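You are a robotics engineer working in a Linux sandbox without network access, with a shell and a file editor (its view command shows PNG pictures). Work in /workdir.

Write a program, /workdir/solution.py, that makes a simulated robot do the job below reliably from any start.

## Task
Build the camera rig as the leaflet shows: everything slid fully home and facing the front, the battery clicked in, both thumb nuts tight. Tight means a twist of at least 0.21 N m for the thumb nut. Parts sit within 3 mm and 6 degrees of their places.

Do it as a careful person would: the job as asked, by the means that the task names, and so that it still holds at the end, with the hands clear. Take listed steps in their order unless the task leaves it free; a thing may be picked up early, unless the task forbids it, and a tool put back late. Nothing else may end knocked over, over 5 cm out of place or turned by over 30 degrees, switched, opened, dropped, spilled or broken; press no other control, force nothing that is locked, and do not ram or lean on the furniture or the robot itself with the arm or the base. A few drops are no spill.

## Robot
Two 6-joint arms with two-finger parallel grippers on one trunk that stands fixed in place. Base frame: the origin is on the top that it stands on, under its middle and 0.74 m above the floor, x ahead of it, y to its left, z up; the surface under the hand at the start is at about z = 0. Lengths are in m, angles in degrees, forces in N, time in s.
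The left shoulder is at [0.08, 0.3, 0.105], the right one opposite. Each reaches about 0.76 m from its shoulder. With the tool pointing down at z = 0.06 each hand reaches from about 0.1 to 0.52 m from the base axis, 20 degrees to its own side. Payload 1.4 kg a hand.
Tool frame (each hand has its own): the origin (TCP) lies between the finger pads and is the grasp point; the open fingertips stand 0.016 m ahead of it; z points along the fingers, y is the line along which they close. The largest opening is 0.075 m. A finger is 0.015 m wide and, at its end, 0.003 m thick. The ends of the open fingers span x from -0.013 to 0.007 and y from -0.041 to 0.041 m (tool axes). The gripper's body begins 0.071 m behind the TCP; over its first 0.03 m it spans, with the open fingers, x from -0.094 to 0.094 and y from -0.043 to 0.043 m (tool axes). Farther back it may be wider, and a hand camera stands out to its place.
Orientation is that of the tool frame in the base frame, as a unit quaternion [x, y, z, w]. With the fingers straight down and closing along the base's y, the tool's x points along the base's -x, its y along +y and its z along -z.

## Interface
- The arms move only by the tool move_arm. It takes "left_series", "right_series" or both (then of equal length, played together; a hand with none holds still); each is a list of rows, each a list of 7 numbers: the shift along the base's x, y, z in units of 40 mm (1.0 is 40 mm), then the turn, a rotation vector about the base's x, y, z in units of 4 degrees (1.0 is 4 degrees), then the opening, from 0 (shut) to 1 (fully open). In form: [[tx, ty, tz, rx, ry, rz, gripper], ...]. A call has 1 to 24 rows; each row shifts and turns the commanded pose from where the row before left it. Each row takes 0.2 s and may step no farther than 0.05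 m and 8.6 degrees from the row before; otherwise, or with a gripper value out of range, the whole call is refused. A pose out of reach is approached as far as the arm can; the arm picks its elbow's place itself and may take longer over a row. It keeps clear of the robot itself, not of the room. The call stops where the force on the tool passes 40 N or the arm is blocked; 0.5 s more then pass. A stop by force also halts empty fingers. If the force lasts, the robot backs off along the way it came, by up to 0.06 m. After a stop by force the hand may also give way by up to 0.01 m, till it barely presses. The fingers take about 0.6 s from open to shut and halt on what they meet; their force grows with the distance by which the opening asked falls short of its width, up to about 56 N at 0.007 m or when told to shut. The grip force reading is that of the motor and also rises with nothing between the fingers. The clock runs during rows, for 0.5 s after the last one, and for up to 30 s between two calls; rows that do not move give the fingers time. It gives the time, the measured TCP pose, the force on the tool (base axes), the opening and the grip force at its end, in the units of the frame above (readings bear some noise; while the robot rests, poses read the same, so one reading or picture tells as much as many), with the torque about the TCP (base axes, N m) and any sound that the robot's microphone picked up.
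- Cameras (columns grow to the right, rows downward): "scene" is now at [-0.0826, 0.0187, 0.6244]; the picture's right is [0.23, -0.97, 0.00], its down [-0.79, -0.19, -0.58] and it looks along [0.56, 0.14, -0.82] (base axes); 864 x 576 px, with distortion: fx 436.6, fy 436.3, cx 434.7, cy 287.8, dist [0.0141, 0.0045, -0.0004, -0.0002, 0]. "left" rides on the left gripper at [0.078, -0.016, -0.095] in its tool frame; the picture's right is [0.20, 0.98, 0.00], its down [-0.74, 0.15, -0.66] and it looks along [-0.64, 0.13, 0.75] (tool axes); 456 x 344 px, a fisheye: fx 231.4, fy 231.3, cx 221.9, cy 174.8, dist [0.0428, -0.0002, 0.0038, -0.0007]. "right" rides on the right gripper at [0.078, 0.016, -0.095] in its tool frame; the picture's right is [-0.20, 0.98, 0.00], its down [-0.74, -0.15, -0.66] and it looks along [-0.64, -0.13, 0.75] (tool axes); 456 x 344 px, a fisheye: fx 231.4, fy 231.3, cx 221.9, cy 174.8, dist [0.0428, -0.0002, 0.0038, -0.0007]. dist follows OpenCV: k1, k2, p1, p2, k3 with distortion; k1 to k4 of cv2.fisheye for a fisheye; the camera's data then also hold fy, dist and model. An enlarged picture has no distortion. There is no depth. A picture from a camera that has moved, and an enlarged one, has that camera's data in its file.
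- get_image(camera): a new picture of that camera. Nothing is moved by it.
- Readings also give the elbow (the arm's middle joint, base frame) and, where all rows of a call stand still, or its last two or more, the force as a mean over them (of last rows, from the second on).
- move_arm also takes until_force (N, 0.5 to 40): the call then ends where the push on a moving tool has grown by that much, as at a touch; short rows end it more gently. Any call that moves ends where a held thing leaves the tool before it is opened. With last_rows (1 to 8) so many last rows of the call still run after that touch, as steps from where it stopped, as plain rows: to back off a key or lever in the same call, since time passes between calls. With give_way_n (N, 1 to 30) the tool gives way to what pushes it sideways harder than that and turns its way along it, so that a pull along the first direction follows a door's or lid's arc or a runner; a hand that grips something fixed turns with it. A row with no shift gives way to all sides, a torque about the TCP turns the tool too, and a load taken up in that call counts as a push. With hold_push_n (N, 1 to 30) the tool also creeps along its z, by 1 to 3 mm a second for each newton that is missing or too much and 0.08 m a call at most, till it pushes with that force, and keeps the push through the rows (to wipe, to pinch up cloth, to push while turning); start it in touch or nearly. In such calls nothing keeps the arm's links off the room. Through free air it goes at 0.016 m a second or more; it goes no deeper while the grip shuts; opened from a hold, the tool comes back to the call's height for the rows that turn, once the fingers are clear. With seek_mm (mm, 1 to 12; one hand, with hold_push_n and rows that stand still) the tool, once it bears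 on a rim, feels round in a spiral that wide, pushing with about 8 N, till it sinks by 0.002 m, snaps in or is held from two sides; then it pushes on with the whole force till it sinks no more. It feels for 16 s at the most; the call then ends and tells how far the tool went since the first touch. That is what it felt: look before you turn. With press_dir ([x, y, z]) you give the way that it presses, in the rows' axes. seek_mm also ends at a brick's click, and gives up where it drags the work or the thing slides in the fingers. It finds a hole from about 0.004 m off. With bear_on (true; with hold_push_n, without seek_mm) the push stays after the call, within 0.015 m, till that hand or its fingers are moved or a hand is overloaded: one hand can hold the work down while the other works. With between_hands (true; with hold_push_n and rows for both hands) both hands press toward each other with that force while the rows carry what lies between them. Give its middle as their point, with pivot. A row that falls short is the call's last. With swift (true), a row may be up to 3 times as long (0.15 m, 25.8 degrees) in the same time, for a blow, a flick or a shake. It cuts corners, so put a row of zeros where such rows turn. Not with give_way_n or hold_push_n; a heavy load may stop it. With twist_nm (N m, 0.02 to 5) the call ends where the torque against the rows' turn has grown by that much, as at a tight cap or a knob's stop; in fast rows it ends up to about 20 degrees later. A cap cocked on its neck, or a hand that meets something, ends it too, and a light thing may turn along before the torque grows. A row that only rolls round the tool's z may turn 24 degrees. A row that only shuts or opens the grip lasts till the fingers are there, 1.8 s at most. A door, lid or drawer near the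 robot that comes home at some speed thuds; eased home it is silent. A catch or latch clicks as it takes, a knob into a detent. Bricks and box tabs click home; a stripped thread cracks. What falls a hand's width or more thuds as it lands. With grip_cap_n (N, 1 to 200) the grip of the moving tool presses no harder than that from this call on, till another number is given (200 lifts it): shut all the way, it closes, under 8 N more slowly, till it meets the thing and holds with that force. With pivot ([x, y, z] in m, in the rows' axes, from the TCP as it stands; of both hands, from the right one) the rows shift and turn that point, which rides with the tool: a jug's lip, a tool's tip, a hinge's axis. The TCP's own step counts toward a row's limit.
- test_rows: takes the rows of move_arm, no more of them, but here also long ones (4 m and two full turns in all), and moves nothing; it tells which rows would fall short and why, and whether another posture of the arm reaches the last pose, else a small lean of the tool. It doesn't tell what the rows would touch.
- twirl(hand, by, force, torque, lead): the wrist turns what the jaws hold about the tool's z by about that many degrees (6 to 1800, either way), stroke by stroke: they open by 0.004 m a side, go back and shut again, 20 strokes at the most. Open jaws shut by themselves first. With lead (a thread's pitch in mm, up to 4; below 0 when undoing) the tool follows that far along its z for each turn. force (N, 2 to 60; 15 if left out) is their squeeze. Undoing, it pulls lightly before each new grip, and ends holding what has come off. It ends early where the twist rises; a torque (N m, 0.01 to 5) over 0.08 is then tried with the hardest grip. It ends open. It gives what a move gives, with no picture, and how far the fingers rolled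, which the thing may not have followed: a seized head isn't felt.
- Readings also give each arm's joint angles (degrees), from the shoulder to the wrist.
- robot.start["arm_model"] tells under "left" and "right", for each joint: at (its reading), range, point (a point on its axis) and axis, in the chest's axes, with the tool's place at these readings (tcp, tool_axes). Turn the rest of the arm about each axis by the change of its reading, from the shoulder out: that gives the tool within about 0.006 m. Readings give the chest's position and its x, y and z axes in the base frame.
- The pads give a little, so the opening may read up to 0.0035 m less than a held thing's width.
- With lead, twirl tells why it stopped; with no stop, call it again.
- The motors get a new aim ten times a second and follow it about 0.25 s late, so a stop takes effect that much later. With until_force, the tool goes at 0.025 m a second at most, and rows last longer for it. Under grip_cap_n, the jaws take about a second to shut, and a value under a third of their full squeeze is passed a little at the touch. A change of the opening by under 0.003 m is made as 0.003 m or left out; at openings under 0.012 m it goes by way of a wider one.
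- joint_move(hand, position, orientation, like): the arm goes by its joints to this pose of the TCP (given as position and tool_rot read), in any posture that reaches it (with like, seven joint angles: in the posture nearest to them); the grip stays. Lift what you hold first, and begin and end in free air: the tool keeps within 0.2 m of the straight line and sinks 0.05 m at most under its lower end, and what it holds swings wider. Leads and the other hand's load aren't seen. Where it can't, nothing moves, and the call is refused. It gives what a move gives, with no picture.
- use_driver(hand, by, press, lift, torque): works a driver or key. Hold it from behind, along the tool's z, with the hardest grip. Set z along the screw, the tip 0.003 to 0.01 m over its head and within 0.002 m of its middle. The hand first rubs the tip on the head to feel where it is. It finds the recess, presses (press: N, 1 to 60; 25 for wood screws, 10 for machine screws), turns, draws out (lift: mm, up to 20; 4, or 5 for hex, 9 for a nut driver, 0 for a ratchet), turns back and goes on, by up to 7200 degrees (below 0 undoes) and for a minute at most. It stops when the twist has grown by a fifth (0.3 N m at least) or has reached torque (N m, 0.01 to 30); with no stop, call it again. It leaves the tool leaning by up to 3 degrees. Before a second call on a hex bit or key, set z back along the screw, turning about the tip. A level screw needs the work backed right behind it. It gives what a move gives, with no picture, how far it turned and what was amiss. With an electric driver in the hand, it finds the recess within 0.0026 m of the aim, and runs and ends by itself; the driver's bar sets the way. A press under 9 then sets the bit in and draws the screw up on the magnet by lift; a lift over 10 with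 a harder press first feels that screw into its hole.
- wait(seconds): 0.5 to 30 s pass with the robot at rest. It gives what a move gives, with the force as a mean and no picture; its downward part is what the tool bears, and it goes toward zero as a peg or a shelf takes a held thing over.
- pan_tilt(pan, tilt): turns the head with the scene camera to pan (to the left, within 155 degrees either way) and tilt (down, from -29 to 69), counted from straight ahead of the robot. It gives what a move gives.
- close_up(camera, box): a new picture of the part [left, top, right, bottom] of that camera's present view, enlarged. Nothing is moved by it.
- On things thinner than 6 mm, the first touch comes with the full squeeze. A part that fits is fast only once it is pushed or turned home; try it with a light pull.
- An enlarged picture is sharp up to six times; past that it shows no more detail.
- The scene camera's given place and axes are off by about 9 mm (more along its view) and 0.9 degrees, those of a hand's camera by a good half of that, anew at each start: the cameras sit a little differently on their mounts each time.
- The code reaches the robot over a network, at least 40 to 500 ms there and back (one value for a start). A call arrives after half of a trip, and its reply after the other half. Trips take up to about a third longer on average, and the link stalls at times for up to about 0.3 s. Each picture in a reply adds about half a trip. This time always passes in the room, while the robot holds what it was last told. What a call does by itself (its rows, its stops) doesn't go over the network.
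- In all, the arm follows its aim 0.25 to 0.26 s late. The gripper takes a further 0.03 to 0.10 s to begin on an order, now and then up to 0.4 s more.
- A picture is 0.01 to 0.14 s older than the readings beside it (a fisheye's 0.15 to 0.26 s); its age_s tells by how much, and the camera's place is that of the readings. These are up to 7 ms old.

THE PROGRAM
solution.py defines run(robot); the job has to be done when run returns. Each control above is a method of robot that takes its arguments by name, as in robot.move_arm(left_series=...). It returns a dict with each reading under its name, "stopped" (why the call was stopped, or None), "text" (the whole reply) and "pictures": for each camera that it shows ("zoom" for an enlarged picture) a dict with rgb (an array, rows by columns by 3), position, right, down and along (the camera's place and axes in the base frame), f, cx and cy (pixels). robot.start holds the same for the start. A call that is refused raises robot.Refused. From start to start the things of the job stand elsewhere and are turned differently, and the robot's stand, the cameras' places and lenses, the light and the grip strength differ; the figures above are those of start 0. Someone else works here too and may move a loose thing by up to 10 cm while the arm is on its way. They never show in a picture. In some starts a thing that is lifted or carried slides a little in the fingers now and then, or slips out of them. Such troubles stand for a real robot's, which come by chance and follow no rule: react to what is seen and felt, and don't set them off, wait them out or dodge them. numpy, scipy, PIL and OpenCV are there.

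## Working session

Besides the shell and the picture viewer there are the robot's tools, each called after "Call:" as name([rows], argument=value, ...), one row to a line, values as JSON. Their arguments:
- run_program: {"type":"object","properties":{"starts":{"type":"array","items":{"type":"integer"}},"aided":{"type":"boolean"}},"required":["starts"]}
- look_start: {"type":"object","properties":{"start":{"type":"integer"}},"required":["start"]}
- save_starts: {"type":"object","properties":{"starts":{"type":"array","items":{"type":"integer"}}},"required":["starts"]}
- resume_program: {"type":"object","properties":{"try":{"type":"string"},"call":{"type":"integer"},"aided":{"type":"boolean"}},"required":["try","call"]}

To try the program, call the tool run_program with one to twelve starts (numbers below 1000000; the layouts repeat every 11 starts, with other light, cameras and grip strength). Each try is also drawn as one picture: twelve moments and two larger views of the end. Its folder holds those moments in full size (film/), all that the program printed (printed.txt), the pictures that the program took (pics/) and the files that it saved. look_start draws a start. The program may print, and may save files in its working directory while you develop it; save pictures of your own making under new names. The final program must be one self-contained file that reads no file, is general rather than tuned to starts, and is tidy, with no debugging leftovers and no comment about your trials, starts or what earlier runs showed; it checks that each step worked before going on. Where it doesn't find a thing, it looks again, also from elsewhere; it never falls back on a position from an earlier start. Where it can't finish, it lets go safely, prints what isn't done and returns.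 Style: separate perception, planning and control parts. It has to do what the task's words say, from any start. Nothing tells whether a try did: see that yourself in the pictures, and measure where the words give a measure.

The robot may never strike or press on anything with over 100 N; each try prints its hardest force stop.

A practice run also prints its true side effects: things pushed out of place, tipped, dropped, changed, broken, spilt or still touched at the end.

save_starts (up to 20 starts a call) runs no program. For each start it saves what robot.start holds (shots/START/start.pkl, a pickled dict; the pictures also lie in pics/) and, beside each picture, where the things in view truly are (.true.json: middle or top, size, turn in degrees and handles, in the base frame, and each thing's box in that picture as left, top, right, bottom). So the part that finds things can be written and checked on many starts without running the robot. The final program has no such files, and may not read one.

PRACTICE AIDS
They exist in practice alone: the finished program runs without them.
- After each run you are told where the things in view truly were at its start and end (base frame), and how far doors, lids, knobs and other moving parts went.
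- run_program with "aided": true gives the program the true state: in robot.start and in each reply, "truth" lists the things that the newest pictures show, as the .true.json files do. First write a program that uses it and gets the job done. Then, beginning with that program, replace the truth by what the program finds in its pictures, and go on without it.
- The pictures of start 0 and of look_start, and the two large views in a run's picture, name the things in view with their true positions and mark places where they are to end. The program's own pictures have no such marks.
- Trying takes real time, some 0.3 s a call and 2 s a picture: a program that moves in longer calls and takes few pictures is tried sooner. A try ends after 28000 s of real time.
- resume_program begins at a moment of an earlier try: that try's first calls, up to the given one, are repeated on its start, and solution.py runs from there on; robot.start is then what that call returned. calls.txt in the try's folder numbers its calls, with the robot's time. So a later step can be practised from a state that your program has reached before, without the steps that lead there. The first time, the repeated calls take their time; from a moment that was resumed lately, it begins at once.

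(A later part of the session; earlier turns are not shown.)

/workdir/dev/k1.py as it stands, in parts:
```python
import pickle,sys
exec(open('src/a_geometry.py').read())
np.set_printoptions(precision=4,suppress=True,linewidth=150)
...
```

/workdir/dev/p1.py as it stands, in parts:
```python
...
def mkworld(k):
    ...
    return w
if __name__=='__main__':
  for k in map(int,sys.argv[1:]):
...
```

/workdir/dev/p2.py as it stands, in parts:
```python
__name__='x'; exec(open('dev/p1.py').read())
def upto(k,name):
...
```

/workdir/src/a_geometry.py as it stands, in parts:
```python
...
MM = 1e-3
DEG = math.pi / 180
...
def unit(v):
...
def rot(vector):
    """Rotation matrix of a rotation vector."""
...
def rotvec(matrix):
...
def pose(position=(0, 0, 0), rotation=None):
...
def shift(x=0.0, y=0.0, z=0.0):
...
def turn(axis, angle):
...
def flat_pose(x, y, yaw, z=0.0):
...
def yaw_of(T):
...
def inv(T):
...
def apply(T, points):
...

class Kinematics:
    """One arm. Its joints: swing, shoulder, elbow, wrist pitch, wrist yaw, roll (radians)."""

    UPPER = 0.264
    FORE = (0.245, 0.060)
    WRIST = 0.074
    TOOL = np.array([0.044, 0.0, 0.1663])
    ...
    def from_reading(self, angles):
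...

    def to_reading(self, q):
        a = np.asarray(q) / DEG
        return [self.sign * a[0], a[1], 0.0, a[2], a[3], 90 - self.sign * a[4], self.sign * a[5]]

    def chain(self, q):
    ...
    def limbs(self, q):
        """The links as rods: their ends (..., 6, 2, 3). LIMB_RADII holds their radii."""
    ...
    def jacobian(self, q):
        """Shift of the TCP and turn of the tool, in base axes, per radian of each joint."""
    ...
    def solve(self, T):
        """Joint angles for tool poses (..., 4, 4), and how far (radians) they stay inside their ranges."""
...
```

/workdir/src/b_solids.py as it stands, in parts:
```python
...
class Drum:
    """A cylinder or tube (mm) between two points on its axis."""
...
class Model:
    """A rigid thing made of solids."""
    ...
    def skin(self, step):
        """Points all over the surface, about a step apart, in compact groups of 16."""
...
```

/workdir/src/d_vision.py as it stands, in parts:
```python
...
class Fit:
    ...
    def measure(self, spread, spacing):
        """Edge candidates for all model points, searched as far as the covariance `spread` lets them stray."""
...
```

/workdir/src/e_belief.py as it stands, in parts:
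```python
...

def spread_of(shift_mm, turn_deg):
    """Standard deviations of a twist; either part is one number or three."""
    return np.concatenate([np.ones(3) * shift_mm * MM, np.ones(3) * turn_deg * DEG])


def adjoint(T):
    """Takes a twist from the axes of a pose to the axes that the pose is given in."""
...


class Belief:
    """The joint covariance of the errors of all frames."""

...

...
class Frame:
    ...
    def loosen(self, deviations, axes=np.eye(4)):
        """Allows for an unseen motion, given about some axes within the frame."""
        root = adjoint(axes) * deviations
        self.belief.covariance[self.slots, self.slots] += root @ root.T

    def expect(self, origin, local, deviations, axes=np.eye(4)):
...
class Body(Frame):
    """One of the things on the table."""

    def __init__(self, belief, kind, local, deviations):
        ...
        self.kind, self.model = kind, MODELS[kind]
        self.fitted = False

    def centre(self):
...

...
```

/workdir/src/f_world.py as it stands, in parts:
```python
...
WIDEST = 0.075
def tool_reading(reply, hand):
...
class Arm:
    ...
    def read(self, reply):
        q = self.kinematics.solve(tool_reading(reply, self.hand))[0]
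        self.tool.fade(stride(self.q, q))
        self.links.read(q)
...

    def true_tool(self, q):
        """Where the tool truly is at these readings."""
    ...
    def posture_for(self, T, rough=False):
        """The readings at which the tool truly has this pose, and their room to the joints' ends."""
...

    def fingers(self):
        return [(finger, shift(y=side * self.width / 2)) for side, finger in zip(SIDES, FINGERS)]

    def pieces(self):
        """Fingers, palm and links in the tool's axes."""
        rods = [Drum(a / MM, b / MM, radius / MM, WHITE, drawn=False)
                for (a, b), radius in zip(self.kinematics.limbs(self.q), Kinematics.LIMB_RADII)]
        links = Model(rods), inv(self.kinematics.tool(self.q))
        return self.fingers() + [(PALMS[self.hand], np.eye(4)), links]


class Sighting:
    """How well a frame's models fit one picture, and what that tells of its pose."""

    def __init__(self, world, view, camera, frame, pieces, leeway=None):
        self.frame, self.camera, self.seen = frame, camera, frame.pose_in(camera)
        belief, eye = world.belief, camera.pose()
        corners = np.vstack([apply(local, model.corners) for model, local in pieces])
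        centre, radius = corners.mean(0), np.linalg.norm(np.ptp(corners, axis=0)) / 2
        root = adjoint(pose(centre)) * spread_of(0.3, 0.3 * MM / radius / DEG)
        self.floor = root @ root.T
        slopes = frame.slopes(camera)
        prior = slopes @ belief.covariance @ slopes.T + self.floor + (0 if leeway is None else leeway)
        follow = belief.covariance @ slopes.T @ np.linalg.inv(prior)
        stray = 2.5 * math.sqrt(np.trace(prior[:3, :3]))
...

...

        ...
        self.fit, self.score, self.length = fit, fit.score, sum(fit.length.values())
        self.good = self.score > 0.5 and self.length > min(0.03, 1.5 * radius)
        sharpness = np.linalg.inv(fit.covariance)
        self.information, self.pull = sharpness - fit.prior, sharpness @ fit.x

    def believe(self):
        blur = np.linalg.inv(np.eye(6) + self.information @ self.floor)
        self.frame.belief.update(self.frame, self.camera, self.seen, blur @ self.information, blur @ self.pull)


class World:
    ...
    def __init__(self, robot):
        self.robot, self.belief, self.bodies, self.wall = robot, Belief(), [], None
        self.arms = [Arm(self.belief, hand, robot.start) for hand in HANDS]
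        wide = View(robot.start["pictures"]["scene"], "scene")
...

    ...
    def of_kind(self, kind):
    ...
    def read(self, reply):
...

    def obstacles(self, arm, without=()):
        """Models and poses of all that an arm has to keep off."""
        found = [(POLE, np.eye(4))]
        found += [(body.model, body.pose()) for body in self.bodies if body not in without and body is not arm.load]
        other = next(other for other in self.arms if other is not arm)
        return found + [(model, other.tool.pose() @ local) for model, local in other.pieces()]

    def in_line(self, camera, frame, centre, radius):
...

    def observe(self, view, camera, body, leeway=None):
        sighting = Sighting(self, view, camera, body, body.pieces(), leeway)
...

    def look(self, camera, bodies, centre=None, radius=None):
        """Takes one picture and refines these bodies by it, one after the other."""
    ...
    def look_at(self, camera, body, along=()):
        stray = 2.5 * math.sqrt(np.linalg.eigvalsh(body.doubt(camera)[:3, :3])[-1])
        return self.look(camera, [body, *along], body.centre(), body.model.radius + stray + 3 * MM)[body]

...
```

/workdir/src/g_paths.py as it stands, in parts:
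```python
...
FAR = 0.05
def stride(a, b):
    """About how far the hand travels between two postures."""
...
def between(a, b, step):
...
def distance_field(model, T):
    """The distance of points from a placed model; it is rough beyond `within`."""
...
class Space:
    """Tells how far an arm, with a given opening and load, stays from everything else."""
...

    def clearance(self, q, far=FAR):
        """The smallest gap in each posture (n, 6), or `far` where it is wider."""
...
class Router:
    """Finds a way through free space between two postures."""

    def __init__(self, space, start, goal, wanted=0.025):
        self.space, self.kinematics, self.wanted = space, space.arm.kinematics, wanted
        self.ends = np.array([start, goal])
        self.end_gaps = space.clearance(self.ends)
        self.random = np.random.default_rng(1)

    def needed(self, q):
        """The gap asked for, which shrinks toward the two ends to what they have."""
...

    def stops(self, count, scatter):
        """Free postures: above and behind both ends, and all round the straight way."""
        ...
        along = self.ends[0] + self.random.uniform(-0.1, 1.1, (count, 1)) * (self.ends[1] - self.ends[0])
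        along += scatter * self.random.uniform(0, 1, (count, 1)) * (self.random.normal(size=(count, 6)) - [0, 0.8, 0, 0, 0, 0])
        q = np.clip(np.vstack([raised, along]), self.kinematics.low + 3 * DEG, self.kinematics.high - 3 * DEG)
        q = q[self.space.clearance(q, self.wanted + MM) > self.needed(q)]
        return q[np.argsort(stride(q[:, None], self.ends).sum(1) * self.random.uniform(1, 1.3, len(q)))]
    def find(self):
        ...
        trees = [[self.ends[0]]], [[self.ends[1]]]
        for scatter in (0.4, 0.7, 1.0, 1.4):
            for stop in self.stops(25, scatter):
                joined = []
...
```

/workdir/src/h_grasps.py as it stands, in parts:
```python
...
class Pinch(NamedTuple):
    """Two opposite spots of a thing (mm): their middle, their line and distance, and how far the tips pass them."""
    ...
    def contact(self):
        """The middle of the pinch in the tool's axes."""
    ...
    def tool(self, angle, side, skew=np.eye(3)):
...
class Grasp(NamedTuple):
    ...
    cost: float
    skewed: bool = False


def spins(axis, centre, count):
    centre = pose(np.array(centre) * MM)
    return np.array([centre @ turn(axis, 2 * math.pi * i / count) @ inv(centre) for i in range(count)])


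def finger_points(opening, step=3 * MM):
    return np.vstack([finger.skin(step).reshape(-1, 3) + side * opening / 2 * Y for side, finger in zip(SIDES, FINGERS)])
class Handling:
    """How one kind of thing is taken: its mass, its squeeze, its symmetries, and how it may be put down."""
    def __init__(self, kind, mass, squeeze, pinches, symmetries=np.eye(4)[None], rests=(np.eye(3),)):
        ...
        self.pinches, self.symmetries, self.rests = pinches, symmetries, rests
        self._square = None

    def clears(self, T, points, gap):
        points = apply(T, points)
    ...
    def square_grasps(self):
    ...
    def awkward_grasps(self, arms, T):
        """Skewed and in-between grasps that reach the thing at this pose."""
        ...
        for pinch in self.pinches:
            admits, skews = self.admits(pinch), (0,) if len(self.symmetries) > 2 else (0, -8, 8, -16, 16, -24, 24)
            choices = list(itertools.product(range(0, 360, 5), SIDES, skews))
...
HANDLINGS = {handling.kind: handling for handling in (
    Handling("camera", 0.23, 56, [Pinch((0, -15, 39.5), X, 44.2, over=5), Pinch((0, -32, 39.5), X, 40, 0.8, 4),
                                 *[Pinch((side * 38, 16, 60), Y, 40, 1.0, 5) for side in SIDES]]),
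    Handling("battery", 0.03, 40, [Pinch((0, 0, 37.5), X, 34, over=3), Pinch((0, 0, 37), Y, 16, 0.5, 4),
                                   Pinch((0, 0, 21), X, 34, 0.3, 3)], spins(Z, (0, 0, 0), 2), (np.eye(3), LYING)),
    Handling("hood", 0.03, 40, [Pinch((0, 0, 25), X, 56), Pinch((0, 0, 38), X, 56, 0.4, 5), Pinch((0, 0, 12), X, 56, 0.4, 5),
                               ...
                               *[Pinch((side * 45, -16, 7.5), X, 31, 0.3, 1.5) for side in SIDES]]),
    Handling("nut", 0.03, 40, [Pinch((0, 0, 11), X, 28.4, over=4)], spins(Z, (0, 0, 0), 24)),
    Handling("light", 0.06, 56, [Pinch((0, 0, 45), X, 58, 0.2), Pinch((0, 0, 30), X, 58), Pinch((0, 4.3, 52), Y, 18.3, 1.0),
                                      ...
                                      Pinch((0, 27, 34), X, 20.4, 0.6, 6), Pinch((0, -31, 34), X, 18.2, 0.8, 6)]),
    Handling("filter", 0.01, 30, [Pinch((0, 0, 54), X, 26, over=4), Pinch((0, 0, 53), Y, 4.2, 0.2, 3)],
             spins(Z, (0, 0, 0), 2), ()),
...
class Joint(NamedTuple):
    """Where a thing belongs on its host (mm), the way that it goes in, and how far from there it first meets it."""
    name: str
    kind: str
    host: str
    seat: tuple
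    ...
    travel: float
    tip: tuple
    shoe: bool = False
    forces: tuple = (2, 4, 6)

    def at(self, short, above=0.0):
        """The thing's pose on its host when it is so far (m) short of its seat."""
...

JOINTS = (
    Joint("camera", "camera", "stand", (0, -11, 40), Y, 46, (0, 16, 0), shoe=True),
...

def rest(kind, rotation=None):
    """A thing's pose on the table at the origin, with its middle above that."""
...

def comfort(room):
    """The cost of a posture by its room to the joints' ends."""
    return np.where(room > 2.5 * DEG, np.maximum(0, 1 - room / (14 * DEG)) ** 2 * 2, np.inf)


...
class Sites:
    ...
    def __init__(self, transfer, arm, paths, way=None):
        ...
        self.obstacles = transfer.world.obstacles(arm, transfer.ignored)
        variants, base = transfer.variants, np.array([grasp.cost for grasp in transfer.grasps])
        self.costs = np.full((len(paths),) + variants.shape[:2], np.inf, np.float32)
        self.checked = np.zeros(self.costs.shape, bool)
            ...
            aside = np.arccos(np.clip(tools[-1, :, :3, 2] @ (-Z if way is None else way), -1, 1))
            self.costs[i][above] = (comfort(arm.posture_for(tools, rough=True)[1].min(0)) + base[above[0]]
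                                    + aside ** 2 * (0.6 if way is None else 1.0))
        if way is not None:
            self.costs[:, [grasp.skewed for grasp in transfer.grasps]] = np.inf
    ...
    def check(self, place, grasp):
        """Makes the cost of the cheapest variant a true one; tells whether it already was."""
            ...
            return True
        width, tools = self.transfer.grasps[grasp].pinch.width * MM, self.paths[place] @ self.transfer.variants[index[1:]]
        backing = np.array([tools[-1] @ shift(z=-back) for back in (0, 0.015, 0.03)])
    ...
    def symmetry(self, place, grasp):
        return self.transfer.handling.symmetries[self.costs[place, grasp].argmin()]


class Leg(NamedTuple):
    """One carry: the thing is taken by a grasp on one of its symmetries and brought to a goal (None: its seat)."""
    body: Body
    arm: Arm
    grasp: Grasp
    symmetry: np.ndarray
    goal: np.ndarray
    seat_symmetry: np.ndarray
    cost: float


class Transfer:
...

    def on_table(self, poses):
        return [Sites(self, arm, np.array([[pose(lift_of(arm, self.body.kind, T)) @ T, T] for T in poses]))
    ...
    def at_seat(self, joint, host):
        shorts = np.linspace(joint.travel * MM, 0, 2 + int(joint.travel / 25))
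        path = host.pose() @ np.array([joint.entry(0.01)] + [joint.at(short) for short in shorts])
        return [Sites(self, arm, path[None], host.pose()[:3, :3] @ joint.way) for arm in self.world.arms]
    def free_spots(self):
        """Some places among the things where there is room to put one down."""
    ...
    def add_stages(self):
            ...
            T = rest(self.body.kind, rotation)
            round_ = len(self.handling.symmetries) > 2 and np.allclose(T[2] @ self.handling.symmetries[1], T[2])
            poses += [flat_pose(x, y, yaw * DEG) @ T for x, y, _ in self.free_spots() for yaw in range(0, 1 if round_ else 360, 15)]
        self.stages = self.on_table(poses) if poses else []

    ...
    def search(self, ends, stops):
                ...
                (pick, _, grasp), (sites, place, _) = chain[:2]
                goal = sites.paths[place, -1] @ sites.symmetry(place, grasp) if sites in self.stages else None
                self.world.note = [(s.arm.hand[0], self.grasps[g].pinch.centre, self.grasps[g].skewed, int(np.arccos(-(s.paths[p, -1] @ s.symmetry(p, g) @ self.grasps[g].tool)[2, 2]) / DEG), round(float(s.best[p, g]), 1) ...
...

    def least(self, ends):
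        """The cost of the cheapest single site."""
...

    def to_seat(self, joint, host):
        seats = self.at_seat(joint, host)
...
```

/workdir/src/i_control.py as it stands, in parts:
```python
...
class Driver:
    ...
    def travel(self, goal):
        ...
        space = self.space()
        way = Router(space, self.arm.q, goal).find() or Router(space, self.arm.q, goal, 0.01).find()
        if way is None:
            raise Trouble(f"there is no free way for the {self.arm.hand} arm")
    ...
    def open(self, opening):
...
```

```bash
cd /workdir; cat > dev/ed.py <<'E'
def sub(fn, *pairs):
    s=open(fn).read()
    for a,b in zip(pairs[::2],pairs[1::2]):
        assert s.count(a)==1,(fn,s.count(a),a)
        s=s.replace(a,b)
    open(fn,'w').write(s)
def cut(fn,a,b,new):
    s=open(fn).read(); i=s.index(a); j=s.index(b,i) if b else len(s)
    open(fn,'w').write(s[:i]+new+s[j:])
E
python3 - <<'E'
exec(open('dev/ed.py').read())
sub('src/a_geometry.py','''    def to_reading(self, q):
        a = np.asarray(q) / DEG
        return [self.sign * a[0], a[1], 0.0, a[2], a[3], 90 - self.sign * a[4], self.sign * a[5]]
''','''    def measure(self, angles, T):
        """Joint angles that suit both their own readings and that of the tool."""
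        q, weights = self.from_reading(angles), 1 / spread_of(0.08, 0.07)
        own, slopes = self.tool(q), self.jacobian(q) * weights[:, None]
        miss = np.concatenate([T[:3, 3] - own[:3, 3], rotvec(T[:3, :3] @ own[:3, :3].T)]) * weights
        return q + np.linalg.solve(slopes.T @ slopes + np.eye(6) / (0.04 * DEG) ** 2, slopes.T @ miss)
''','''class Kinematics:''','''def spread_of(shift_mm, turn_deg):
    """Standard deviations of a twist; either part is one number or three."""
    return np.concatenate([np.ones(3) * shift_mm * MM, np.ones(3) * turn_deg * DEG])


class Kinematics:''')
cut('src/e_belief.py','def spread_of','def adjoint','')
sub('src/e_belief.py','''class Belief:''','''def scatter(deviations, axes):
    """The covariance of a frame's twist, from its deviations about some axes within the frame."""
    root = adjoint(axes) * deviations
    return root @ root.T


class Belief:''','''        root = adjoint(axes) * deviations
        self.belief.covariance[self.slots, self.slots] += root @ root.T
''','''        self.belief.covariance[self.slots, self.slots] += scatter(deviations, axes)
''','''    """One of the things on the table."""
''','''    """One of the things. `grasp` tells how it is held, `joint` where it has been fitted."""
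''','''        self.fitted = False
''','''        self.grasp, self.joint = None, None
''','''    def pieces(self):
        return [(self.model, np.eye(4))]
''','''    def pieces(self):
        return [(self.model, np.eye(4))]

    def level_axes(self):
        """Axes at the thing's middle that lie like those of the base."""
        return pose(self.model.centre, self.pose()[:3, :3].T)

    def play(self):
        """How the thing may have moved unseen: in the fingers, on its host or on the table."""
        if self.grasp is not None:
            return scatter(spread_of([4, 0.1, 4], [0.2, 7, 0.2]), self.grasp.pads())
        if self.parent is not None:
            way = 0.0 if self.joint is None else np.abs(self.joint.way)
            return scatter(spread_of(1 + 3 * way, 1.5), pose(self.model.centre))
        return scatter(spread_of([4, 4, 0.05], [0.05, 0.05, 4]), self.level_axes())
''')
sub('src/f_world.py','''        q = self.kinematics.solve(tool_reading(reply, self.hand))[0]
''','''        q = self.kinematics.measure(reply[self.hand + "_joint angles"], tool_reading(reply, self.hand))
''','''    def fingers(self):
        return [(finger, shift(y=side * self.width / 2)) for side, finger in zip(SIDES, FINGERS)]

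    def pieces(self):
        """Fingers, palm and links in the tool's axes."""
        rods = [Drum(a / MM, b / MM, radius / MM, WHITE, drawn=False)
                for (a, b), radius in zip(self.kinematics.limbs(self.q), Kinematics.LIMB_RADII)]
        links = Model(rods), inv(self.kinematics.tool(self.q))
        return self.fingers() + [(PALMS[self.hand], np.eye(4)), links]
''','''    def hand_pieces(self, width):
        """Fingers and palm in the tool's axes."""
        return [(finger, shift(y=side * width / 2)) for side, finger in zip(SIDES, FINGERS)] + [(PALMS[self.hand], np.eye(4))]

    def link_piece(self, q):
        rods = [Drum(a / MM, b / MM, radius / MM, WHITE, drawn=False)
                for (a, b), radius in zip(self.kinematics.limbs(q), Kinematics.LIMB_RADII)]
        return Model(rods), inv(self.kinematics.tool(q))

    def fingers(self):
        return self.hand_pieces(self.width)[:2]

    def pieces(self):
        return self.hand_pieces(self.width) + [self.link_piece(self.q)]
''','''        root = adjoint(pose(centre)) * spread_of(0.3, 0.3 * MM / radius / DEG)
        self.floor = root @ root.T
        slopes = frame.slopes(camera)
        prior = slopes @ belief.covariance @ slopes.T + self.floor + (0 if leeway is None else leeway)
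''','''        self.floor, self.leeway = scatter(spread_of(0.3, 0.3 * MM / radius / DEG), pose(centre)), leeway
        slopes = frame.slopes(camera)
        prior = slopes @ belief.covariance @ slopes.T + self.floor + leeway
''','frame, pieces, leeway=None):','frame, pieces, leeway=0.0):',
'''        self.good = self.score > 0.5 and self.length > min(0.03, 1.5 * radius)
''','''        self.shown = self.length > min(0.03, 1.5 * radius)
        self.good = self.shown and self.score > 0.5
''','''    def believe(self):
''','''    def beats(self, other):
        """Whether this fit, which had more leeway, is clearly the better one."""
        return self.good and self.score > max(0.7, other.score + 0.06 + 0.008 / self.length) and self.length > 0.6 * other.length

    def believe(self):
        self.frame.belief.covariance[self.frame.slots, self.frame.slots] += self.leeway
''','''    def obstacles(self, arm, without=()):
        """Models and poses of all that an arm has to keep off."""
        found = [(POLE, np.eye(4))]
        found += [(body.model, body.pose()) for body in self.bodies if body not in without and body is not arm.load]
        other = next(other for other in self.arms if other is not arm)
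        return found + [(model, other.tool.pose() @ local) for model, local in other.pieces()]
''','''    def loose(self):
        return [body for body in self.bodies if body.kind in HANDLINGS and body.parent is None]

    def other(self, arm):
        return next(other for other in self.arms if other is not arm)

    def things(self, without=()):
        return [(POLE, np.eye(4))] + [(body.model, body.pose()) for body in self.bodies if body not in without]

    def obstacles(self, arm, without=()):
        """Models and poses of all that an arm has to keep off."""
        other = self.other(arm)
        return self.things([arm.load, *without]) + [(model, other.tool.pose() @ local) for model, local in other.pieces()]
''')
cut('src/f_world.py','    def observe(','    def look(self','''    def observe(self, view, camera, body):
        """Refines a thing by a picture; where it does not fit well, it may have moved a little."""
        best = Sighting(self, view, camera, body, body.pieces())
        for factor, enough in ((1.0, 1.0 if body.grasp is None else 1.2), (6.0, 0.75)):
            if best.shown and best.score < enough:
                wider = Sighting(self, view, camera, body, body.pieces(), factor * body.play())
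                best = wider if wider.beats(best) else best
        if best.good:
            best.believe()
        return best

''')
sub('src/f_world.py','body.model.radius + stray + 3 * MM)','body.model.radius + stray + 8 * MM)')

sub('src/g_paths.py','''    def clearance(self, q, far=FAR):''','''    def height(self, q):
        """About how far the hand and its load stay above the table."""
        tools = self.arm.true_tool(q)
        return (tools[:, 2, :3] @ self.centres.T - 0.5 * self.radii).min(1) + tools[:, 2, 3]

    def clearance(self, q, far=FAR):''',
'''    """Finds a way through free space between two postures."""

    def __init__(self, space, start, goal, wanted=0.025):
        self.space, self.kinematics, self.wanted = space, space.arm.kinematics, wanted
        self.ends = np.array([start, goal])
        self.end_gaps = space.clearance(self.ends)
''','''    """Finds a way between two postures that keeps a gap to everything and a height above the table."""

    def __init__(self, space, start, goal, wanted, height):
        self.space, self.kinematics, self.wanted, self.height = space, space.arm.kinematics, wanted, height
        self.ends = np.array([start, goal])
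        self.end_gaps, self.end_heights = space.clearance(self.ends), space.height(self.ends)
''')
cut('src/g_paths.py','    def needed(','    def stops(','''    def allowed(self, q):
        """Whether postures keep the gap and the height; both shrink toward the two ends to what these have."""
        away = stride(q[:, None], self.ends)
        gap = np.minimum(self.wanted, (np.minimum(self.end_gaps, 0.7 * self.end_gaps) - MM + 0.1 * away).min(1))
        height = np.minimum(self.height, (self.end_heights - 0.01 + 0.4 * away).min(1))
        return (self.space.clearance(q, self.wanted + MM) > gap) & (self.space.height(q) > height)

    def free(self, a, b):
        return all(self.allowed(between(a, b, step)).all() for step in (0.08, 0.012))

''')
sub('src/g_paths.py','q = q[self.space.clearance(q, self.wanted + MM) > self.needed(q)]','q = q[self.allowed(q)]',
 'def stops(self, count, scatter):','def stops(self, count, width):','along += scatter *','along += width *','for scatter in (0.4','for width in (0.4','self.stops(25, scatter)','self.stops(25, width)')
sub('src/i_control.py','''        way = Router(space, self.arm.q, goal).find() or Router(space, self.arm.q, goal, 0.01).find()
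''','''        demands = [(0.025, 0.11)] * (self.arm.load is None) + [(0.025, 0.0), (0.01, 0.0)]
        way = next(filter(None, (Router(space, self.arm.q, goal, *demand).find() for demand in demands)), None)
''')

g='src/h_grasps.py'
sub(g,'''    skewed: bool = False

''','''    skewed: bool = False

    def pads(self):
        return self.tool @ pose(self.pinch.contact())

    def width(self):
        return self.pinch.width * MM

''','''        self._square = None

''','''        self.round = unit(rotvec(symmetries[1, :3, :3])) if len(symmetries) > 2 else np.zeros(3)
        self._square = None

''','(0,) if len(self.symmetries) > 2 else','(0,) if self.round.any() else',
'''Handling("filter", 0.01, 30, [Pinch((0, 0, 54), X, 26, over=4), Pinch((0, 0, 53), Y, 4.2, 0.2, 3)],''',
'''Handling("filter", 0.01, 30, [Pinch((0, 0, 54), X, 26, over=4), Pinch((0, 0, 53), Y, 4.2, 0.2, 3),
                                  *[Pinch((side * 18, 0, 30), Y, 4.2, 0.5, 3) for side in SIDES],
                                  *[Pinch((0, side * 0.9, 27), X, 50, 0.5, 1) for side in SIDES]],''',
'''Handling("nut", 0.03, 40,''','''Handling("nut", 0.03, 56,''',
'''    """Where a thing belongs on its host (mm), the way that it goes in, and how far from there it first meets it."""''',
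'''    """Where a thing belongs on its host (mm), the way that it goes in, and how far from there it first meets it.

    Its tips have to find the host, it takes the forces (N), and the last stretch needs a latch pressed or a thread turned.
    """''','''    tip: tuple
    shoe: bool = False
    forces: tuple = (2, 4, 6)
''','''    tips: tuple
    forces: tuple
    shoe: bool = False
    last_stretch: float = 0.0
''')
cut(g,'JOINTS = (','def rest(','''FOOT = ((0, 0, 0),)
LIGHTLY, FIRMLY = (2.5, 3.5, 4), (3, 6, 9)
JOINTS = (
    Joint("camera", "camera", "stand", (0, -11, 40), Y, 46, ((0, 16, 0),), FIRMLY, shoe=True),
    Joint("battery", "battery", "camera", (27.8, 16, 42), -Z, 27.5, ((-12, 0, 0), (12, 0, 0)), FIRMLY, last_stretch=10),
    Joint("hood", "hood", "camera", (0, -37, 14.5), Y, 16.5, ((0, 14.5, 25),), FIRMLY),
    Joint("left grip", "grip", "stand", (-105, 5, 40), -Z, 124, FOOT, FIRMLY),
    Joint("right grip", "grip", "stand", (105, 5, 40), -Z, 124, FOOT, FIRMLY),
    Joint("top bar", "bar", "stand", (0, -6, 135), -Z, 29, ((-105, 11, 0), (105, 11, 0)), FIRMLY),
    Joint("left nut", "nut", "stand", (-105, 5, 147), -Z, 17, FOOT, LIGHTLY, last_stretch=7),
    Joint("right nut", "nut", "stand", (105, 5, 147), -Z, 17, FOOT, LIGHTLY, last_stretch=7),
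    Joint("light", "light", "bar", (-45, 10.1, 12), Y, 25, ((0, 1.7, 0),), LIGHTLY, shoe=True),
    Joint("microphone", "microphone", "bar", (45, 6.0, 12), Y, 25, ((0, 5.8, 0),), LIGHTLY, shoe=True),
    Joint("filter", "filter", "light", (0, -7.2, 20.3), -Z, 39, ((-18, 0, 0), (18, 0, 0)), LIGHTLY),
    Joint("windshield", "windshield", "microphone", (0, -28, 18.5), Y, 40, ((0, 26, 15.5),), LIGHTLY))


''')
sub(g,'''def comfort(room):
    """The cost of a posture by its room to the joints' ends."""
    return np.where(room > 2.5 * DEG, np.maximum(0, 1 - room / (14 * DEG)) ** 2 * 2, np.inf)
''','''def comfort(arm, tools):
    """The cost of a series of tool poses (first axis), by the room to the joints' ends and to a locked wrist."""
    q, room = arm.posture_for(tools, rough=True)
    room, locked = room.min(0), np.maximum(0, np.abs(q[..., 4]).max(0) / (25 * DEG) - 2)
    return np.where(room > 2.5 * DEG, 2 * np.maximum(0, 1 - room / (14 * DEG)) ** 2 + locked ** 2, np.inf)
''','''            self.costs[i][above] = (comfort(arm.posture_for(tools, rough=True)[1].min(0)) + base[above[0]]
                                    + aside ** 2 * (0.6 if way is None else 1.0))
''','''            self.costs[i][above] = comfort(arm, tools) + transfer.base[above[0]] + aside ** 2 * (0.6 if way is None else 1.0)
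''','''        variants, base = transfer.variants, np.array([grasp.cost for grasp in transfer.grasps])
''','''        variants = transfer.variants
''','''        width, tools = self.transfer.grasps[grasp].pinch.width * MM, self''','''        width, tools = self.transfer.grasps[grasp].width(), self''',
'''        return self.transfer.handling.symmetries[self.costs[place, grasp].argmin()]
''','''        return self.transfer.handling.symmetries[self.costs[place, grasp].argmin()]

    def hold(self, place, grasp):
        return Hold(self.arm, self.transfer.grasps[grasp], self.symmetry(place, grasp))

    def sound(self, count):
        """Up to so many grasps, spread over all costs, that truly fit at the first place."""
        found = np.flatnonzero(np.isfinite(self.best[0]))
        found = found[np.argsort(self.best[0, found])][::len(found) // (3 * count) + 1]
        for grasp in found:
            while np.isfinite(self.best[0, grasp]) and not self.check(0, grasp):
                pass
        return sorted(found[np.isfinite(self.best[0, found])], key=lambda grasp: self.best[0, grasp])[:count]
''')
cut(g,'class Leg(','    def on_table','''class Hold(NamedTuple):
    """An arm's grasp on one of a thing's symmetries."""
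    arm: Arm
    grasp: Grasp
    symmetry: np.ndarray


class Leg(NamedTuple):
    """One carry. The thing is picked and brought to a goal, where the other hand may take it, or else to its seat."""
    body: Body
    cost: float
    pick: Hold
    goal: np.ndarray = None
    taker: Hold = None
    seat_symmetry: np.ndarray = None


class Transfer:
    """Finds the cheapest way to carry a thing: put down and taken anew up to twice, or passed from hand to hand."""

    REGRASP, PASS = 2.0, 4.0

    def __init__(self, world, body, grasps=None, awkward=False, ignored=(), shunned=None):
        self.world, self.body, self.handling, self.ignored = world, body, HANDLINGS[body.kind], [body, *ignored]
        self.grasps = grasps or self.handling.square_grasps()
        if awkward:
            self.grasps = self.grasps + self.handling.awkward_grasps(world.arms, body.pose())
        self.random = np.random.default_rng(world.setbacks)
        self.base = np.array([grasp.cost for grasp in self.grasps])
        self.base += min(body.setbacks, 3) * 0.4 * self.random.uniform(size=len(self.grasps))
        self.variants = self.handling.symmetries[None] @ np.array([grasp.tool for grasp in self.grasps])[:, None]
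        self.picks, self.stages, self.shunned = self.on_table([body.pose()]), [], shunned

''')
sub(g,'''        shorts = np.linspace(joint.travel * MM, 0, 2 + int(joint.travel / 25))
''','''        shorts = np.linspace(joint.travel, joint.last_stretch, 2 + int(joint.travel / 25)) * MM
''','''            round_ = len(self.handling.symmetries) > 2 and np.allclose(T[2] @ self.handling.symmetries[1], T[2])
            poses += [flat_pose(x, y, yaw * DEG) @ T for x, y, _ in self.free_spots() for yaw in range(0, 1 if round_ else 360, 15)]
''','''            yaws = range(0, 1 if abs(T[2, :3] @ self.handling.round) > 0.9 else 360, 15)
            poses += [flat_pose(x, y, yaw * DEG) @ T for x, y, _ in self.free_spots() for yaw in yaws]
''')
cut(g,"                goal = sites.paths[place, -1]","    def least(",'''                leg = Leg(self.body, cost, pick.hold(0, grasp))
                if sites in self.stages:
                    return leg._replace(goal=sites.paths[place, -1] @ sites.symmetry(place, grasp))
                return leg._replace(seat_symmetry=sites.symmetry(place, grasp))
        return None

''')
cut(g,"    def to_seat(",None,'''    def from_hand_to_hand(self, seats):
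        options = []
        for pick, seat in zip(self.picks, seats[::-1]):
            symmetries = self.handling.symmetries[::len(self.handling.symmetries) // 8 + 1]
            options += [(pick.best[0, first] + seat.best[0, second] + self.PASS, pick.hold(0, first),
                         Hold(seat.arm, self.grasps[second], symmetry), seat.symmetry(0, second))
                        for first, second, symmetry in itertools.product(pick.sound(40), seat.sound(25), symmetries)]
        for cost, giver, taker, seat_symmetry in sorted(options, key=lambda option: option[0]):
            goal = meeting_place(self.world, self.body, giver, taker, self.random) if hands_agree(giver, taker) else None
            if goal is not None:
                return Leg(self.body, cost, giver, goal, taker, seat_symmetry)
        return None

    def to_seat(self, joint, host):
        seats = self.at_seat(joint, host)
        leg, bound = self.search(seats, 0), self.least(self.picks) + self.least(seats)
        if np.isfinite(bound) and (leg is None or leg.cost > bound + self.REGRASP + 0.5):
            self.add_stages()
            leg = self.search(seats, 2 if self.stages else 0)
        if np.isfinite(bound) and leg is None:
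            leg = self.from_hand_to_hand(seats)
        return leg

    def aside(self):
        self.add_stages()
        return self.search(self.stages, 0) if self.stages else None


def hands_agree(giver, taker):
    """Whether one hand can come up to a thing and the other leave it without meeting."""
    between_tools = inv(giver.grasp.tool) @ taker.symmetry @ taker.grasp.tool
    if between_tools[2, 2] > 0.5:
        return False
    for holder, comer, T in ((giver, taker, between_tools), (taker, giver, inv(between_tools))):
        opening = min(comer.grasp.width() + 12 * MM, WIDEST)
        points = np.vstack([finger_points(opening, 5 * MM), PALMS[comer.arm.hand].skin(14 * MM).reshape(-1, 3)])
        for back, gap in ((0, 6 * MM), (0.025, 8 * MM), (0.05, 0.018)):
            for model, local in holder.arm.hand_pieces(holder.grasp.width()):
                if distance_field(model, local)(apply(T, points - back * Z), gap).min() < gap:
                    return False
    return True


def meeting_place(world, body, giver, taker, random):
    """A pose in free air at which both hands can hold a thing."""
    places = np.tile(np.eye(4), (5000, 1, 1))
    places[:, :3, :3] = Rotation.from_quat(random.normal(size=(len(places), 4))).as_matrix()
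    places[:, :3, 3] = random.uniform((0.15, -0.2, 0.15), (0.45, 0.2, 0.4), (len(places), 3))
    backing = np.array([shift(z=-back) for back in (0, 0.05)])[:, None]
    tools = [places @ giver.grasp.tool @ backing, places @ taker.symmetry @ taker.grasp.tool @ backing]
    costs = comfort(giver.arm, tools[0]) + comfort(taker.arm, tools[1]) + places[:, 2, 3]
    for i in np.argsort(costs)[:min(25, (costs < 1.5).sum())]:
        postures = [hold.arm.posture_for(poses[:, i])[0] for hold, poses in zip((giver, taker), tools)]
        gaps = []
        for hold, q, other, other_q in zip((giver, taker), postures, (taker, giver), postures[::-1]):
            model, local = other.arm.link_piece(other_q[0])
            obstacles = world.things([body]) + [(model, other.arm.true_tool(other_q[0]) @ local)]
            gaps.append(Space(hold.arm, obstacles, world.wall, WIDEST).clearance(q).min())
        if min(gaps) > 0.035:
            return places[i]
    return None


def plan_leg(world, body, joint, host):
    """The next carry toward fitting a thing; it may be that of another thing which is in the way."""
    tight = 3.0
    transfer = Transfer(world, body)
    if transfer.least(transfer.picks) > tight:
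        transfer = Transfer(world, body, awkward=True)
    cost = transfer.least(transfer.picks)
    if cost > tight:
        others = [other for other in world.loose() if other is not body]
        for other in sorted(others, key=lambda other: np.linalg.norm(other.centre() - body.centre()))[:3]:
            freed = Transfer(world, body, awkward=True, ignored=[other])
            if freed.least(freed.picks) + 1 < cost:
                leg = Transfer(world, other, awkward=True, shunned=body.centre()).aside()
                if leg is not None:
                    return leg
    return transfer.to_seat(joint, host)


def plan_regrasp(world, body, joint, host):
    """A hold on a thing that is on its host but not yet home."""
    transfer = Transfer(world, body)
    seats = transfer.at_seat(joint, host)
    if not np.isfinite(transfer.least(seats)):
        return None
    sites = min(seats, key=lambda sites: sites.best.min())
    return sites.hold(0, sites.best[0].argmin())


def plan_set_down(world, arm):
    """A pose on the table to which an arm can bring its load as it holds it now."""
    body = arm.load
    transfer = Transfer(world, body, [body.grasp._replace(tool=inv(body.local))])
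    transfer.add_stages()
    sites = [sites for sites in transfer.stages if sites.arm is arm]
    if not sites or not np.isfinite(transfer.least(sites)):
        return None
    place = sites[0].best[:, 0].argmin()
    return sites[0].paths[place, -1] @ sites[0].symmetry(place, 0)


FINGERTIP = np.array([1.75, 0, 16]) * MM


def plan_press(world, body, point):
    """An arm, and the turn of its tool, with which the shut fingers can press down on a point."""
    choices = [(lean, rot(rot(Z * toward * DEG) @ Y * lean * DEG) @ rot(Z * roll * DEG) @ rot(math.pi * Y))
               for lean in range(0, 50, 10) for toward in range(0, 360 if lean else 1, 30) for roll in range(0, 360, 20)]
    tools = np.array([pose(point, rotation) @ pose(-FINGERTIP) for _, rotation in choices])
    paths = np.array([shift(z=-0.012) @ tools, shift(z=0.02) @ tools])
    options = []
    for arm in world.arms:
        q = arm.posture_for(paths[0])[0]
        costs = comfort(arm, paths) + np.array([(lean / 25) ** 2 for lean, _ in choices]) + 3 * np.abs(q[:, 4])
        space = Space(arm, world.obstacles(arm, [body]), world.wall, 0.0)
        order = np.argsort(costs)[:np.isfinite(costs).sum()]
        free = (i for i in order if space.clearance(q[i:i + 1], 0.01)[0] > 6 * MM)
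        options += [(costs[i], arm, tools[i, :3, :3]) for i in itertools.islice(free, 1)]
    return min(options, key=lambda option: option[0])[1:] if options else None


STROKE_OPENING = 0.046


def plan_stroke(world, nut, axis):
    """An arm, a grasp, and the falling angles about an axis of the longest good stroke round a nut."""
    angles = -np.arange(0, 720, 6) * DEG
    turns = np.array([axis @ turn(Z, angle) for angle in angles[:60]])
    options = []
    for arm in world.arms:
        space = Space(arm, world.obstacles(arm, [nut]), world.wall, STROKE_OPENING)
        for grasp in HANDLINGS["nut"].square_grasps():
            lean = math.acos(np.clip(-grasp.tool[2, 2], -1, 1)) / DEG
            if lean > 70 or grasp.tool[0, 1] < 0:
                continue
            q, room = arm.posture_for(np.array([turns, shift(z=-8 * MM) @ turns]) @ grasp.tool)
            fits = (room.min(0) > 6 * DEG) & (np.abs(q[0, :, 4]) < 65 * DEG)
            if fits.any():
                fits[fits] = space.clearance(q[1, fits], 0.01) > 2 * MM
            runs, count = ndimage.label(np.tile(fits, 2))
            run = max((np.flatnonzero(runs == i + 1) for i in range(count)), key=len, default=[])
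            run = run[max(0, len(run) - 26) // 2:][:26]
            if len(run) > 4:
                options.append((6 * len(run) - 1.5 * lean, arm, grasp, angles[run]))
    return max(options, key=lambda option: option[0])[1:] if options else None
''')
sub('src/e_belief.py','self.grasp, self.joint = None, None','self.grasp, self.joint, self.setbacks = None, None, 0')
sub('src/f_world.py','''        self.robot, self.belief, self.bodies, self.wall = robot, Belief(), [], None
''','''        self.robot, self.belief, self.bodies, self.setbacks = robot, Belief(), [], 0
        self.wall, self.on_table = None, None
''')
s=open('dev/p1.py').read(); s=s[:s.index("if __name__")]+'''def describe(leg):
    T=leg.body.pose()@leg.pick.symmetry@leg.pick.grasp.tool
    return f"{leg.pick.arm.hand[0]}{leg.pick.grasp.pinch.centre}{'S'*leg.pick.grasp.skewed}{np.arccos(-T[2,2])/DEG:.0f}° cost {leg.cost:.1f} "+('PASS '+str(leg.taker.grasp.pinch.centre)+str(leg.goal[:3,3].round(2)) if leg.taker else 'seat' if leg.goal is None else 'put')
if __name__=='__main__':
  for k in map(int,sys.argv[1:]):
    w=mkworld(k); print('layout',k); tt=time.time()
    for j in JOINTS:
        host=w.of_kind(j.host)[0]; body=next(b for b in w.of_kind(j.kind) if b.parent is None); said=False
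        for hop in range(4):
            t0=time.time(); leg=plan_leg(w,body,j,host)
            if leg is None: print('  ',j.name,'NONE',round(time.time()-t0,1)); break
            if not said and (leg.cost>float(os.environ.get('C',0)) or leg.body is not body): print('  ',j.name,'' if leg.body is body else 'ASIDE '+leg.body.kind,describe(leg),f'{time.time()-t0:.1f}s')
            said=leg.body is body
            if leg.seat_symmetry is not None: break
            leg.body.local=leg.goal
        else: print('   LOOP',j.name)
        body.place(host,j.at(0),spread_of(1,1)); body.joint=j
        if j.kind=='nut':
            r=plan_stroke(w,body,host.pose()@j.at(.007)); print('   stroke',r and (r[0].hand,round(np.arccos(-r[1].tool[2,2])/DEG),6*len(r[2])-6),end='')
        if j.kind=='battery':
            r=plan_press(w,body,apply(body.pose(),[0,0,.053])); print('   press',r and (r[0].hand,round(np.arccos(-r[1][2,2])/DEG)),end='')
    print('  t',round(time.time()-tt))
'''
open('dev/p1.py','w').write(s)
E
(C=5 python3 dev/p1.py 0 1 2 3 4 5 > out/p_a.txt 2>&1 & C=5 python3 dev/p1.py 6 7 8 9 10 > out/p_b.txt 2>&1; wait); cat out/p_a.txt out/p_b.txt
```

```text
layout 0
   camera  l(38, 16, 60)20° cost 5.1 put 0.5s
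   press ('right', 20)   stroke ('left', 40, 108)   stroke ('right', 30, 132)  t 13
layout 1
   battery  l(0, 0, 37.5)25° cost 6.7 put 6.8s
   press ('left', 20)   stroke ('left', 25, 120)   stroke ('left', 45, 126)   filter NONE 0.8
  t 15
layout 2
   battery  l(0, 0, 37.5)20° cost 6.3 put 2.4s
   press ('left', 20)   hood  l(-26, 0, 38)40° cost 5.9 put 0.2s
   stroke ('left', 45, 114)   stroke ('left', 30, 126)  t 7
layout 3
   press ('left', 20)   hood  l(-26, 0, 38)50° cost 5.9 put 0.2s
   left grip  l(0, 0, 89)80° cost 5.1 seat 0.1s
   stroke ('left', 45, 114)   stroke ('right', 30, 120)  t 7
layout 4
   battery  l(0, 0, 37.5)0° cost 5.3 put 1.3s
   press ('left', 10)   stroke ('left', 35, 120)   stroke ('left', 20, 126)  t 8
layout 5
   press ('left', 10)   stroke ('left', 25, 126)   stroke ('left', 25, 126)  t 9
layout 6
   battery  l(0, 0, 37.5)0° cost 5.1 put 2.2s
   press ('left', 10)   stroke ('left', 30, 120)   stroke ('left', 25, 132)  t 15
layout 7
   battery  l(0, 0, 37.5)20° cost 5.9 put 2.3s
   press ('left', 20)   hood  l(26, 0, 38)60° cost 8.0 put 0.4s
   stroke ('left', 45, 54)   stroke ('left', 40, 120)   filter NONE 1.1
  t 10
layout 8
   press ('right', 10)   stroke ('right', 25, 132)   stroke ('right', 40, 120)   light  r(25, 0, 48)S55° cost 9.1 put 2.3s
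  t 7
layout 9
   press ('left', 10)   hood ASIDE grip l(0, 0, 48)50° cost 0.9 put 3.6s
   stroke ('left', 40, 132)   stroke ('left', 25, 120)  t 8
layout 10
   camera  l(-38, 16, 60)50° cost 7.4 put 0.6s
   press ('left', 20)   stroke ('left', 35, 108)   stroke ('right', 30, 126)  t 6
```

```bash
cd /workdir; cat > dev/p3.py <<'E'
s=open('dev/p1.py').read(); exec(s[:s.index("if __name__")])
for k in (1,7):
    w=mkworld(k)
    for j in JOINTS[:10]:
        host=w.of_kind(j.host)[0]; body=next(b for b in w.of_kind(j.kind) if b.parent is None); body.place(host,j.at(0),spread_of(1,1))
    j=JOINTS[10]; body=w.of_kind('filter')[0]; host=w.of_kind('light')[0]
    print(k,body.centre(),yaw_of(body.pose())/DEG,host.centre(),yaw_of(host.pose())/DEG)
    t=Transfer(w,body); seats=t.at_seat(j,host)
    for p in t.picks+seats:
        g=p.sound(40); print(p.arm.hand,len(g),[(t.grasps[i].pinch.centre,int(np.arccos(-t.grasps[i].tool[2,2])/DEG),round(float(p.best[0,i]),1)) for i in g][::3])
    n=0
    for p,s_ in zip(t.picks,seats[::-1]):
      for a in p.sound(40):
        for b in s_.sound(25):
          for sy in t.handling.symmetries:
            n+=hands_agree(p.hold(0,a),Hold(s_.arm,t.grasps[b],sy))
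    print('agree',n)
E
python3 dev/p3.py
```

```text
1 [ 0.48 -0.12  0.03] -58.00000000000001 [0.44 0.15 0.18] -89.0
left 6 [((18, 0, 30), 40, 1.1), ((0, 0, 53), 40, 1.1)]
right 22 [((0, 0, 54), 30, 0.2), ((0, 0, 54), 20, 0.2), ((0, 0, 54), 50, 0.5), ((0, -0.9, 27), 30, 0.9), ((-18, 0, 30), 0, 1.2), ((0, 0.9, 27), 40, 1.2), ((0, -0.9, 27), 50, 1.5), ((0, 0.9, 27), 50, 1.5)]
left 12 [((0, 0, 54), 40, 0.7), ((0, 0, 54), 50, 1.0), ((0, 0, 54), 80, 2.1), ((0, 0, 54), 90, 2.6)]
right 6 [((0, 0, 54), 80, 2.4), ((0, 0, 54), 90, 3.0)]
agree 0
7 [ 0.37 -0.06  0.03] -116.00000000000001 [0.57 0.13 0.18] -142.0
left 40 [((0, 0, 54), 20, 0.1), ((0, 0, 54), 30, 0.2), ((0, 0, 53), 30, 0.4), ((0, 0, 54), 50, 0.5), ((18, 0, 30), 20, 0.7), ((0, -0.9, 27), 20, 0.7), ((0, -0.9, 27), 10, 0.8), ((-18, 0, 30), 20, 0.8), ((-18, 0, 30), 30, 0.8), ((18, 0, 30), 30, 0.8), ((0, -0.9, 27), 30, 0.9), ((0, 0.9, 27), 30, 0.9), ((0, 0.9, 27), 40, 1.2), ((0, 0.9, 27), 40, 1.2)]
right 40 [((0, 0, 54), 10, 0.0), ((0, 0, 54), 10, 0.1), ((0, 0, 54), 20, 0.1), ((0, 0, 54), 30, 0.2), ((0, 0, 53), 10, 0.2), ((0, 0, 53), 20, 0.3), ((0, 0, 54), 40, 0.3), ((0, 0, 53), 30, 0.4), ((0, 0, 54), 50, 0.5), ((0, 0, 54), 50, 0.5), ((-18, 0, 30), 0, 0.5), ((18, 0, 30), 10, 0.5), ((0, -0.9, 27), 10, 0.6), ((0, 0.9, 27), 10, 0.6)]
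left 8 [((0, 0, 54), 70, 1.7), ((0, 0, 54), 80, 2.1), ((0, 0, 54), 99, 3.3)]
right 0 []
agree 0
```

```bash
cd /workdir; cat >> dev/p3.py <<'E'
    R=[]
    for p,s_ in zip(t.picks,seats[::-1]):
      for a in p.sound(40):
        for b in s_.sound(25):
          for sy in t.handling.symmetries:
            giver,taker=p.hold(0,a),Hold(s_.arm,t.grasps[b],sy); B=inv(giver.grasp.tool)@sy@taker.grasp.tool; G=[]
            if B[2,2]>.5: continue
            for holder, comer, T in ((giver, taker, B), (taker, giver, inv(B))):
              opening = min(comer.grasp.width() + 12 * MM, WIDEST)
              points = np.vstack([finger_points(opening, 5 * MM), PALMS[comer.arm.hand].skin(14 * MM).reshape(-1, 3)])
              for back in (0,.025,.05):
                G.append(min(distance_field(model, local)(apply(T, points - back * Z), .03).min() for model, local in holder.arm.hand_pieces(holder.grasp.width())))
            R.append((min(G),np.array(G)*1e3,giver.grasp.pinch.centre,giver.grasp.tool[:3,2],(sy@taker.grasp.tool)[:3,2]))
    for r in sorted(R,key=lambda r:-r[0])[:4]: print(*r[1:])
E
python3 dev/p3.py | grep -A4 agree
```

```text
agree 0
[ 2.17 19.55 30.02 14.37 16.39 30.04] (0, -0.9, 27) [ 0.    0.77 -0.64] [ 0.   -0.94 -0.34]
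[ 2.17 19.55 30.02 14.37 16.39 30.04] (0, -0.9, 27) [ 0.    0.77 -0.64] [-0.   -0.94 -0.34]
[ 2.17 19.55 30.02 14.37 16.39 30.04] (0, 0.9, 27) [ 0.   -0.77 -0.64] [ 0.    0.94 -0.34]
[ 2.17 19.55 30.02 14.37 16.39 30.04] (0, 0.9, 27) [ 0.   -0.77 -0.64] [ 0.    0.94 -0.34]
--
agree 0
[ 2.32 16.88 38.83  9.34 13.7  15.09] (0, 0.9, 27) [ 0.   -0.17 -0.98] [0.   0.98 0.17]
[ 2.32 16.88 38.83  9.34 13.7  15.09] (0, 0.9, 27) [ 0.   -0.17 -0.98] [0.   0.98 0.17]
[ 2.32 16.88 38.83  9.34 13.7  15.09] (0, -0.9, 27) [ 0.    0.17 -0.98] [-0.   -0.98  0.17]
[ 2.32 16.88 38.83  9.34 13.7  15.09] (0, -0.9, 27) [ 0.    0.17 -0.98] [ 0.   -0.98  0.17]
```

```bash
cd /workdir; python3 - <<'E'
exec(open('dev/ed.py').read())
sub('src/h_grasps.py','Pinch((side * 18, 0, 30), Y, 4.2, 0.5, 3)','Pinch((side * 20, 0, 25), Y, 4.2, 0.5, 2)',
"[::len(found) // (3 * count) + 1]","[::len(found) // (8 * count) + 1]","pick.sound(40)","pick.sound(80)")
E
sed -i 's/p.sound(40)/p.sound(80)/' dev/p3.py; python3 dev/p3.py | grep -A3 agree; C=6 python3 dev/p1.py 1 7
```

```text
agree 0
[ 2.17 19.55 30.02 14.37 16.39 30.04] (0, -0.9, 27) [ 0.    0.77 -0.64] [ 0.   -0.94 -0.34]
[ 2.17 19.55 30.02 14.37 16.39 30.04] (0, -0.9, 27) [ 0.    0.77 -0.64] [-0.   -0.94 -0.34]
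[ 2.17 19.55 30.02 14.37 16.39 30.04] (0, 0.9, 27) [ 0.   -0.77 -0.64] [ 0.    0.94 -0.34]
--
agree 0
[ 5.81 29.49 51.29 14.81 15.95 26.1 ] (0, 0.9, 27) [ 0.   -0.64 -0.77] [ 0.    0.94 -0.34]
[ 5.81 29.49 51.29 14.81 15.95 26.1 ] (0, 0.9, 27) [ 0.   -0.64 -0.77] [ 0.    0.94 -0.34]
[ 5.81 29.49 51.29 14.81 15.95 26.1 ] (0, -0.9, 27) [ 0.    0.64 -0.77] [-0.   -0.94 -0.34]
layout 1
   battery  l(0, 0, 37.5)25° cost 6.7 put 8.0s
   press ('left', 20)   stroke ('left', 25, 120)   stroke ('left', 45, 126)   filter NONE 1.3
  t 20
layout 7
   press ('left', 20)   hood  l(26, 0, 38)60° cost 8.0 put 0.3s
   stroke ('left', 45, 54)   stroke ('left', 40, 120)   filter NONE 1.2
  t 9
```

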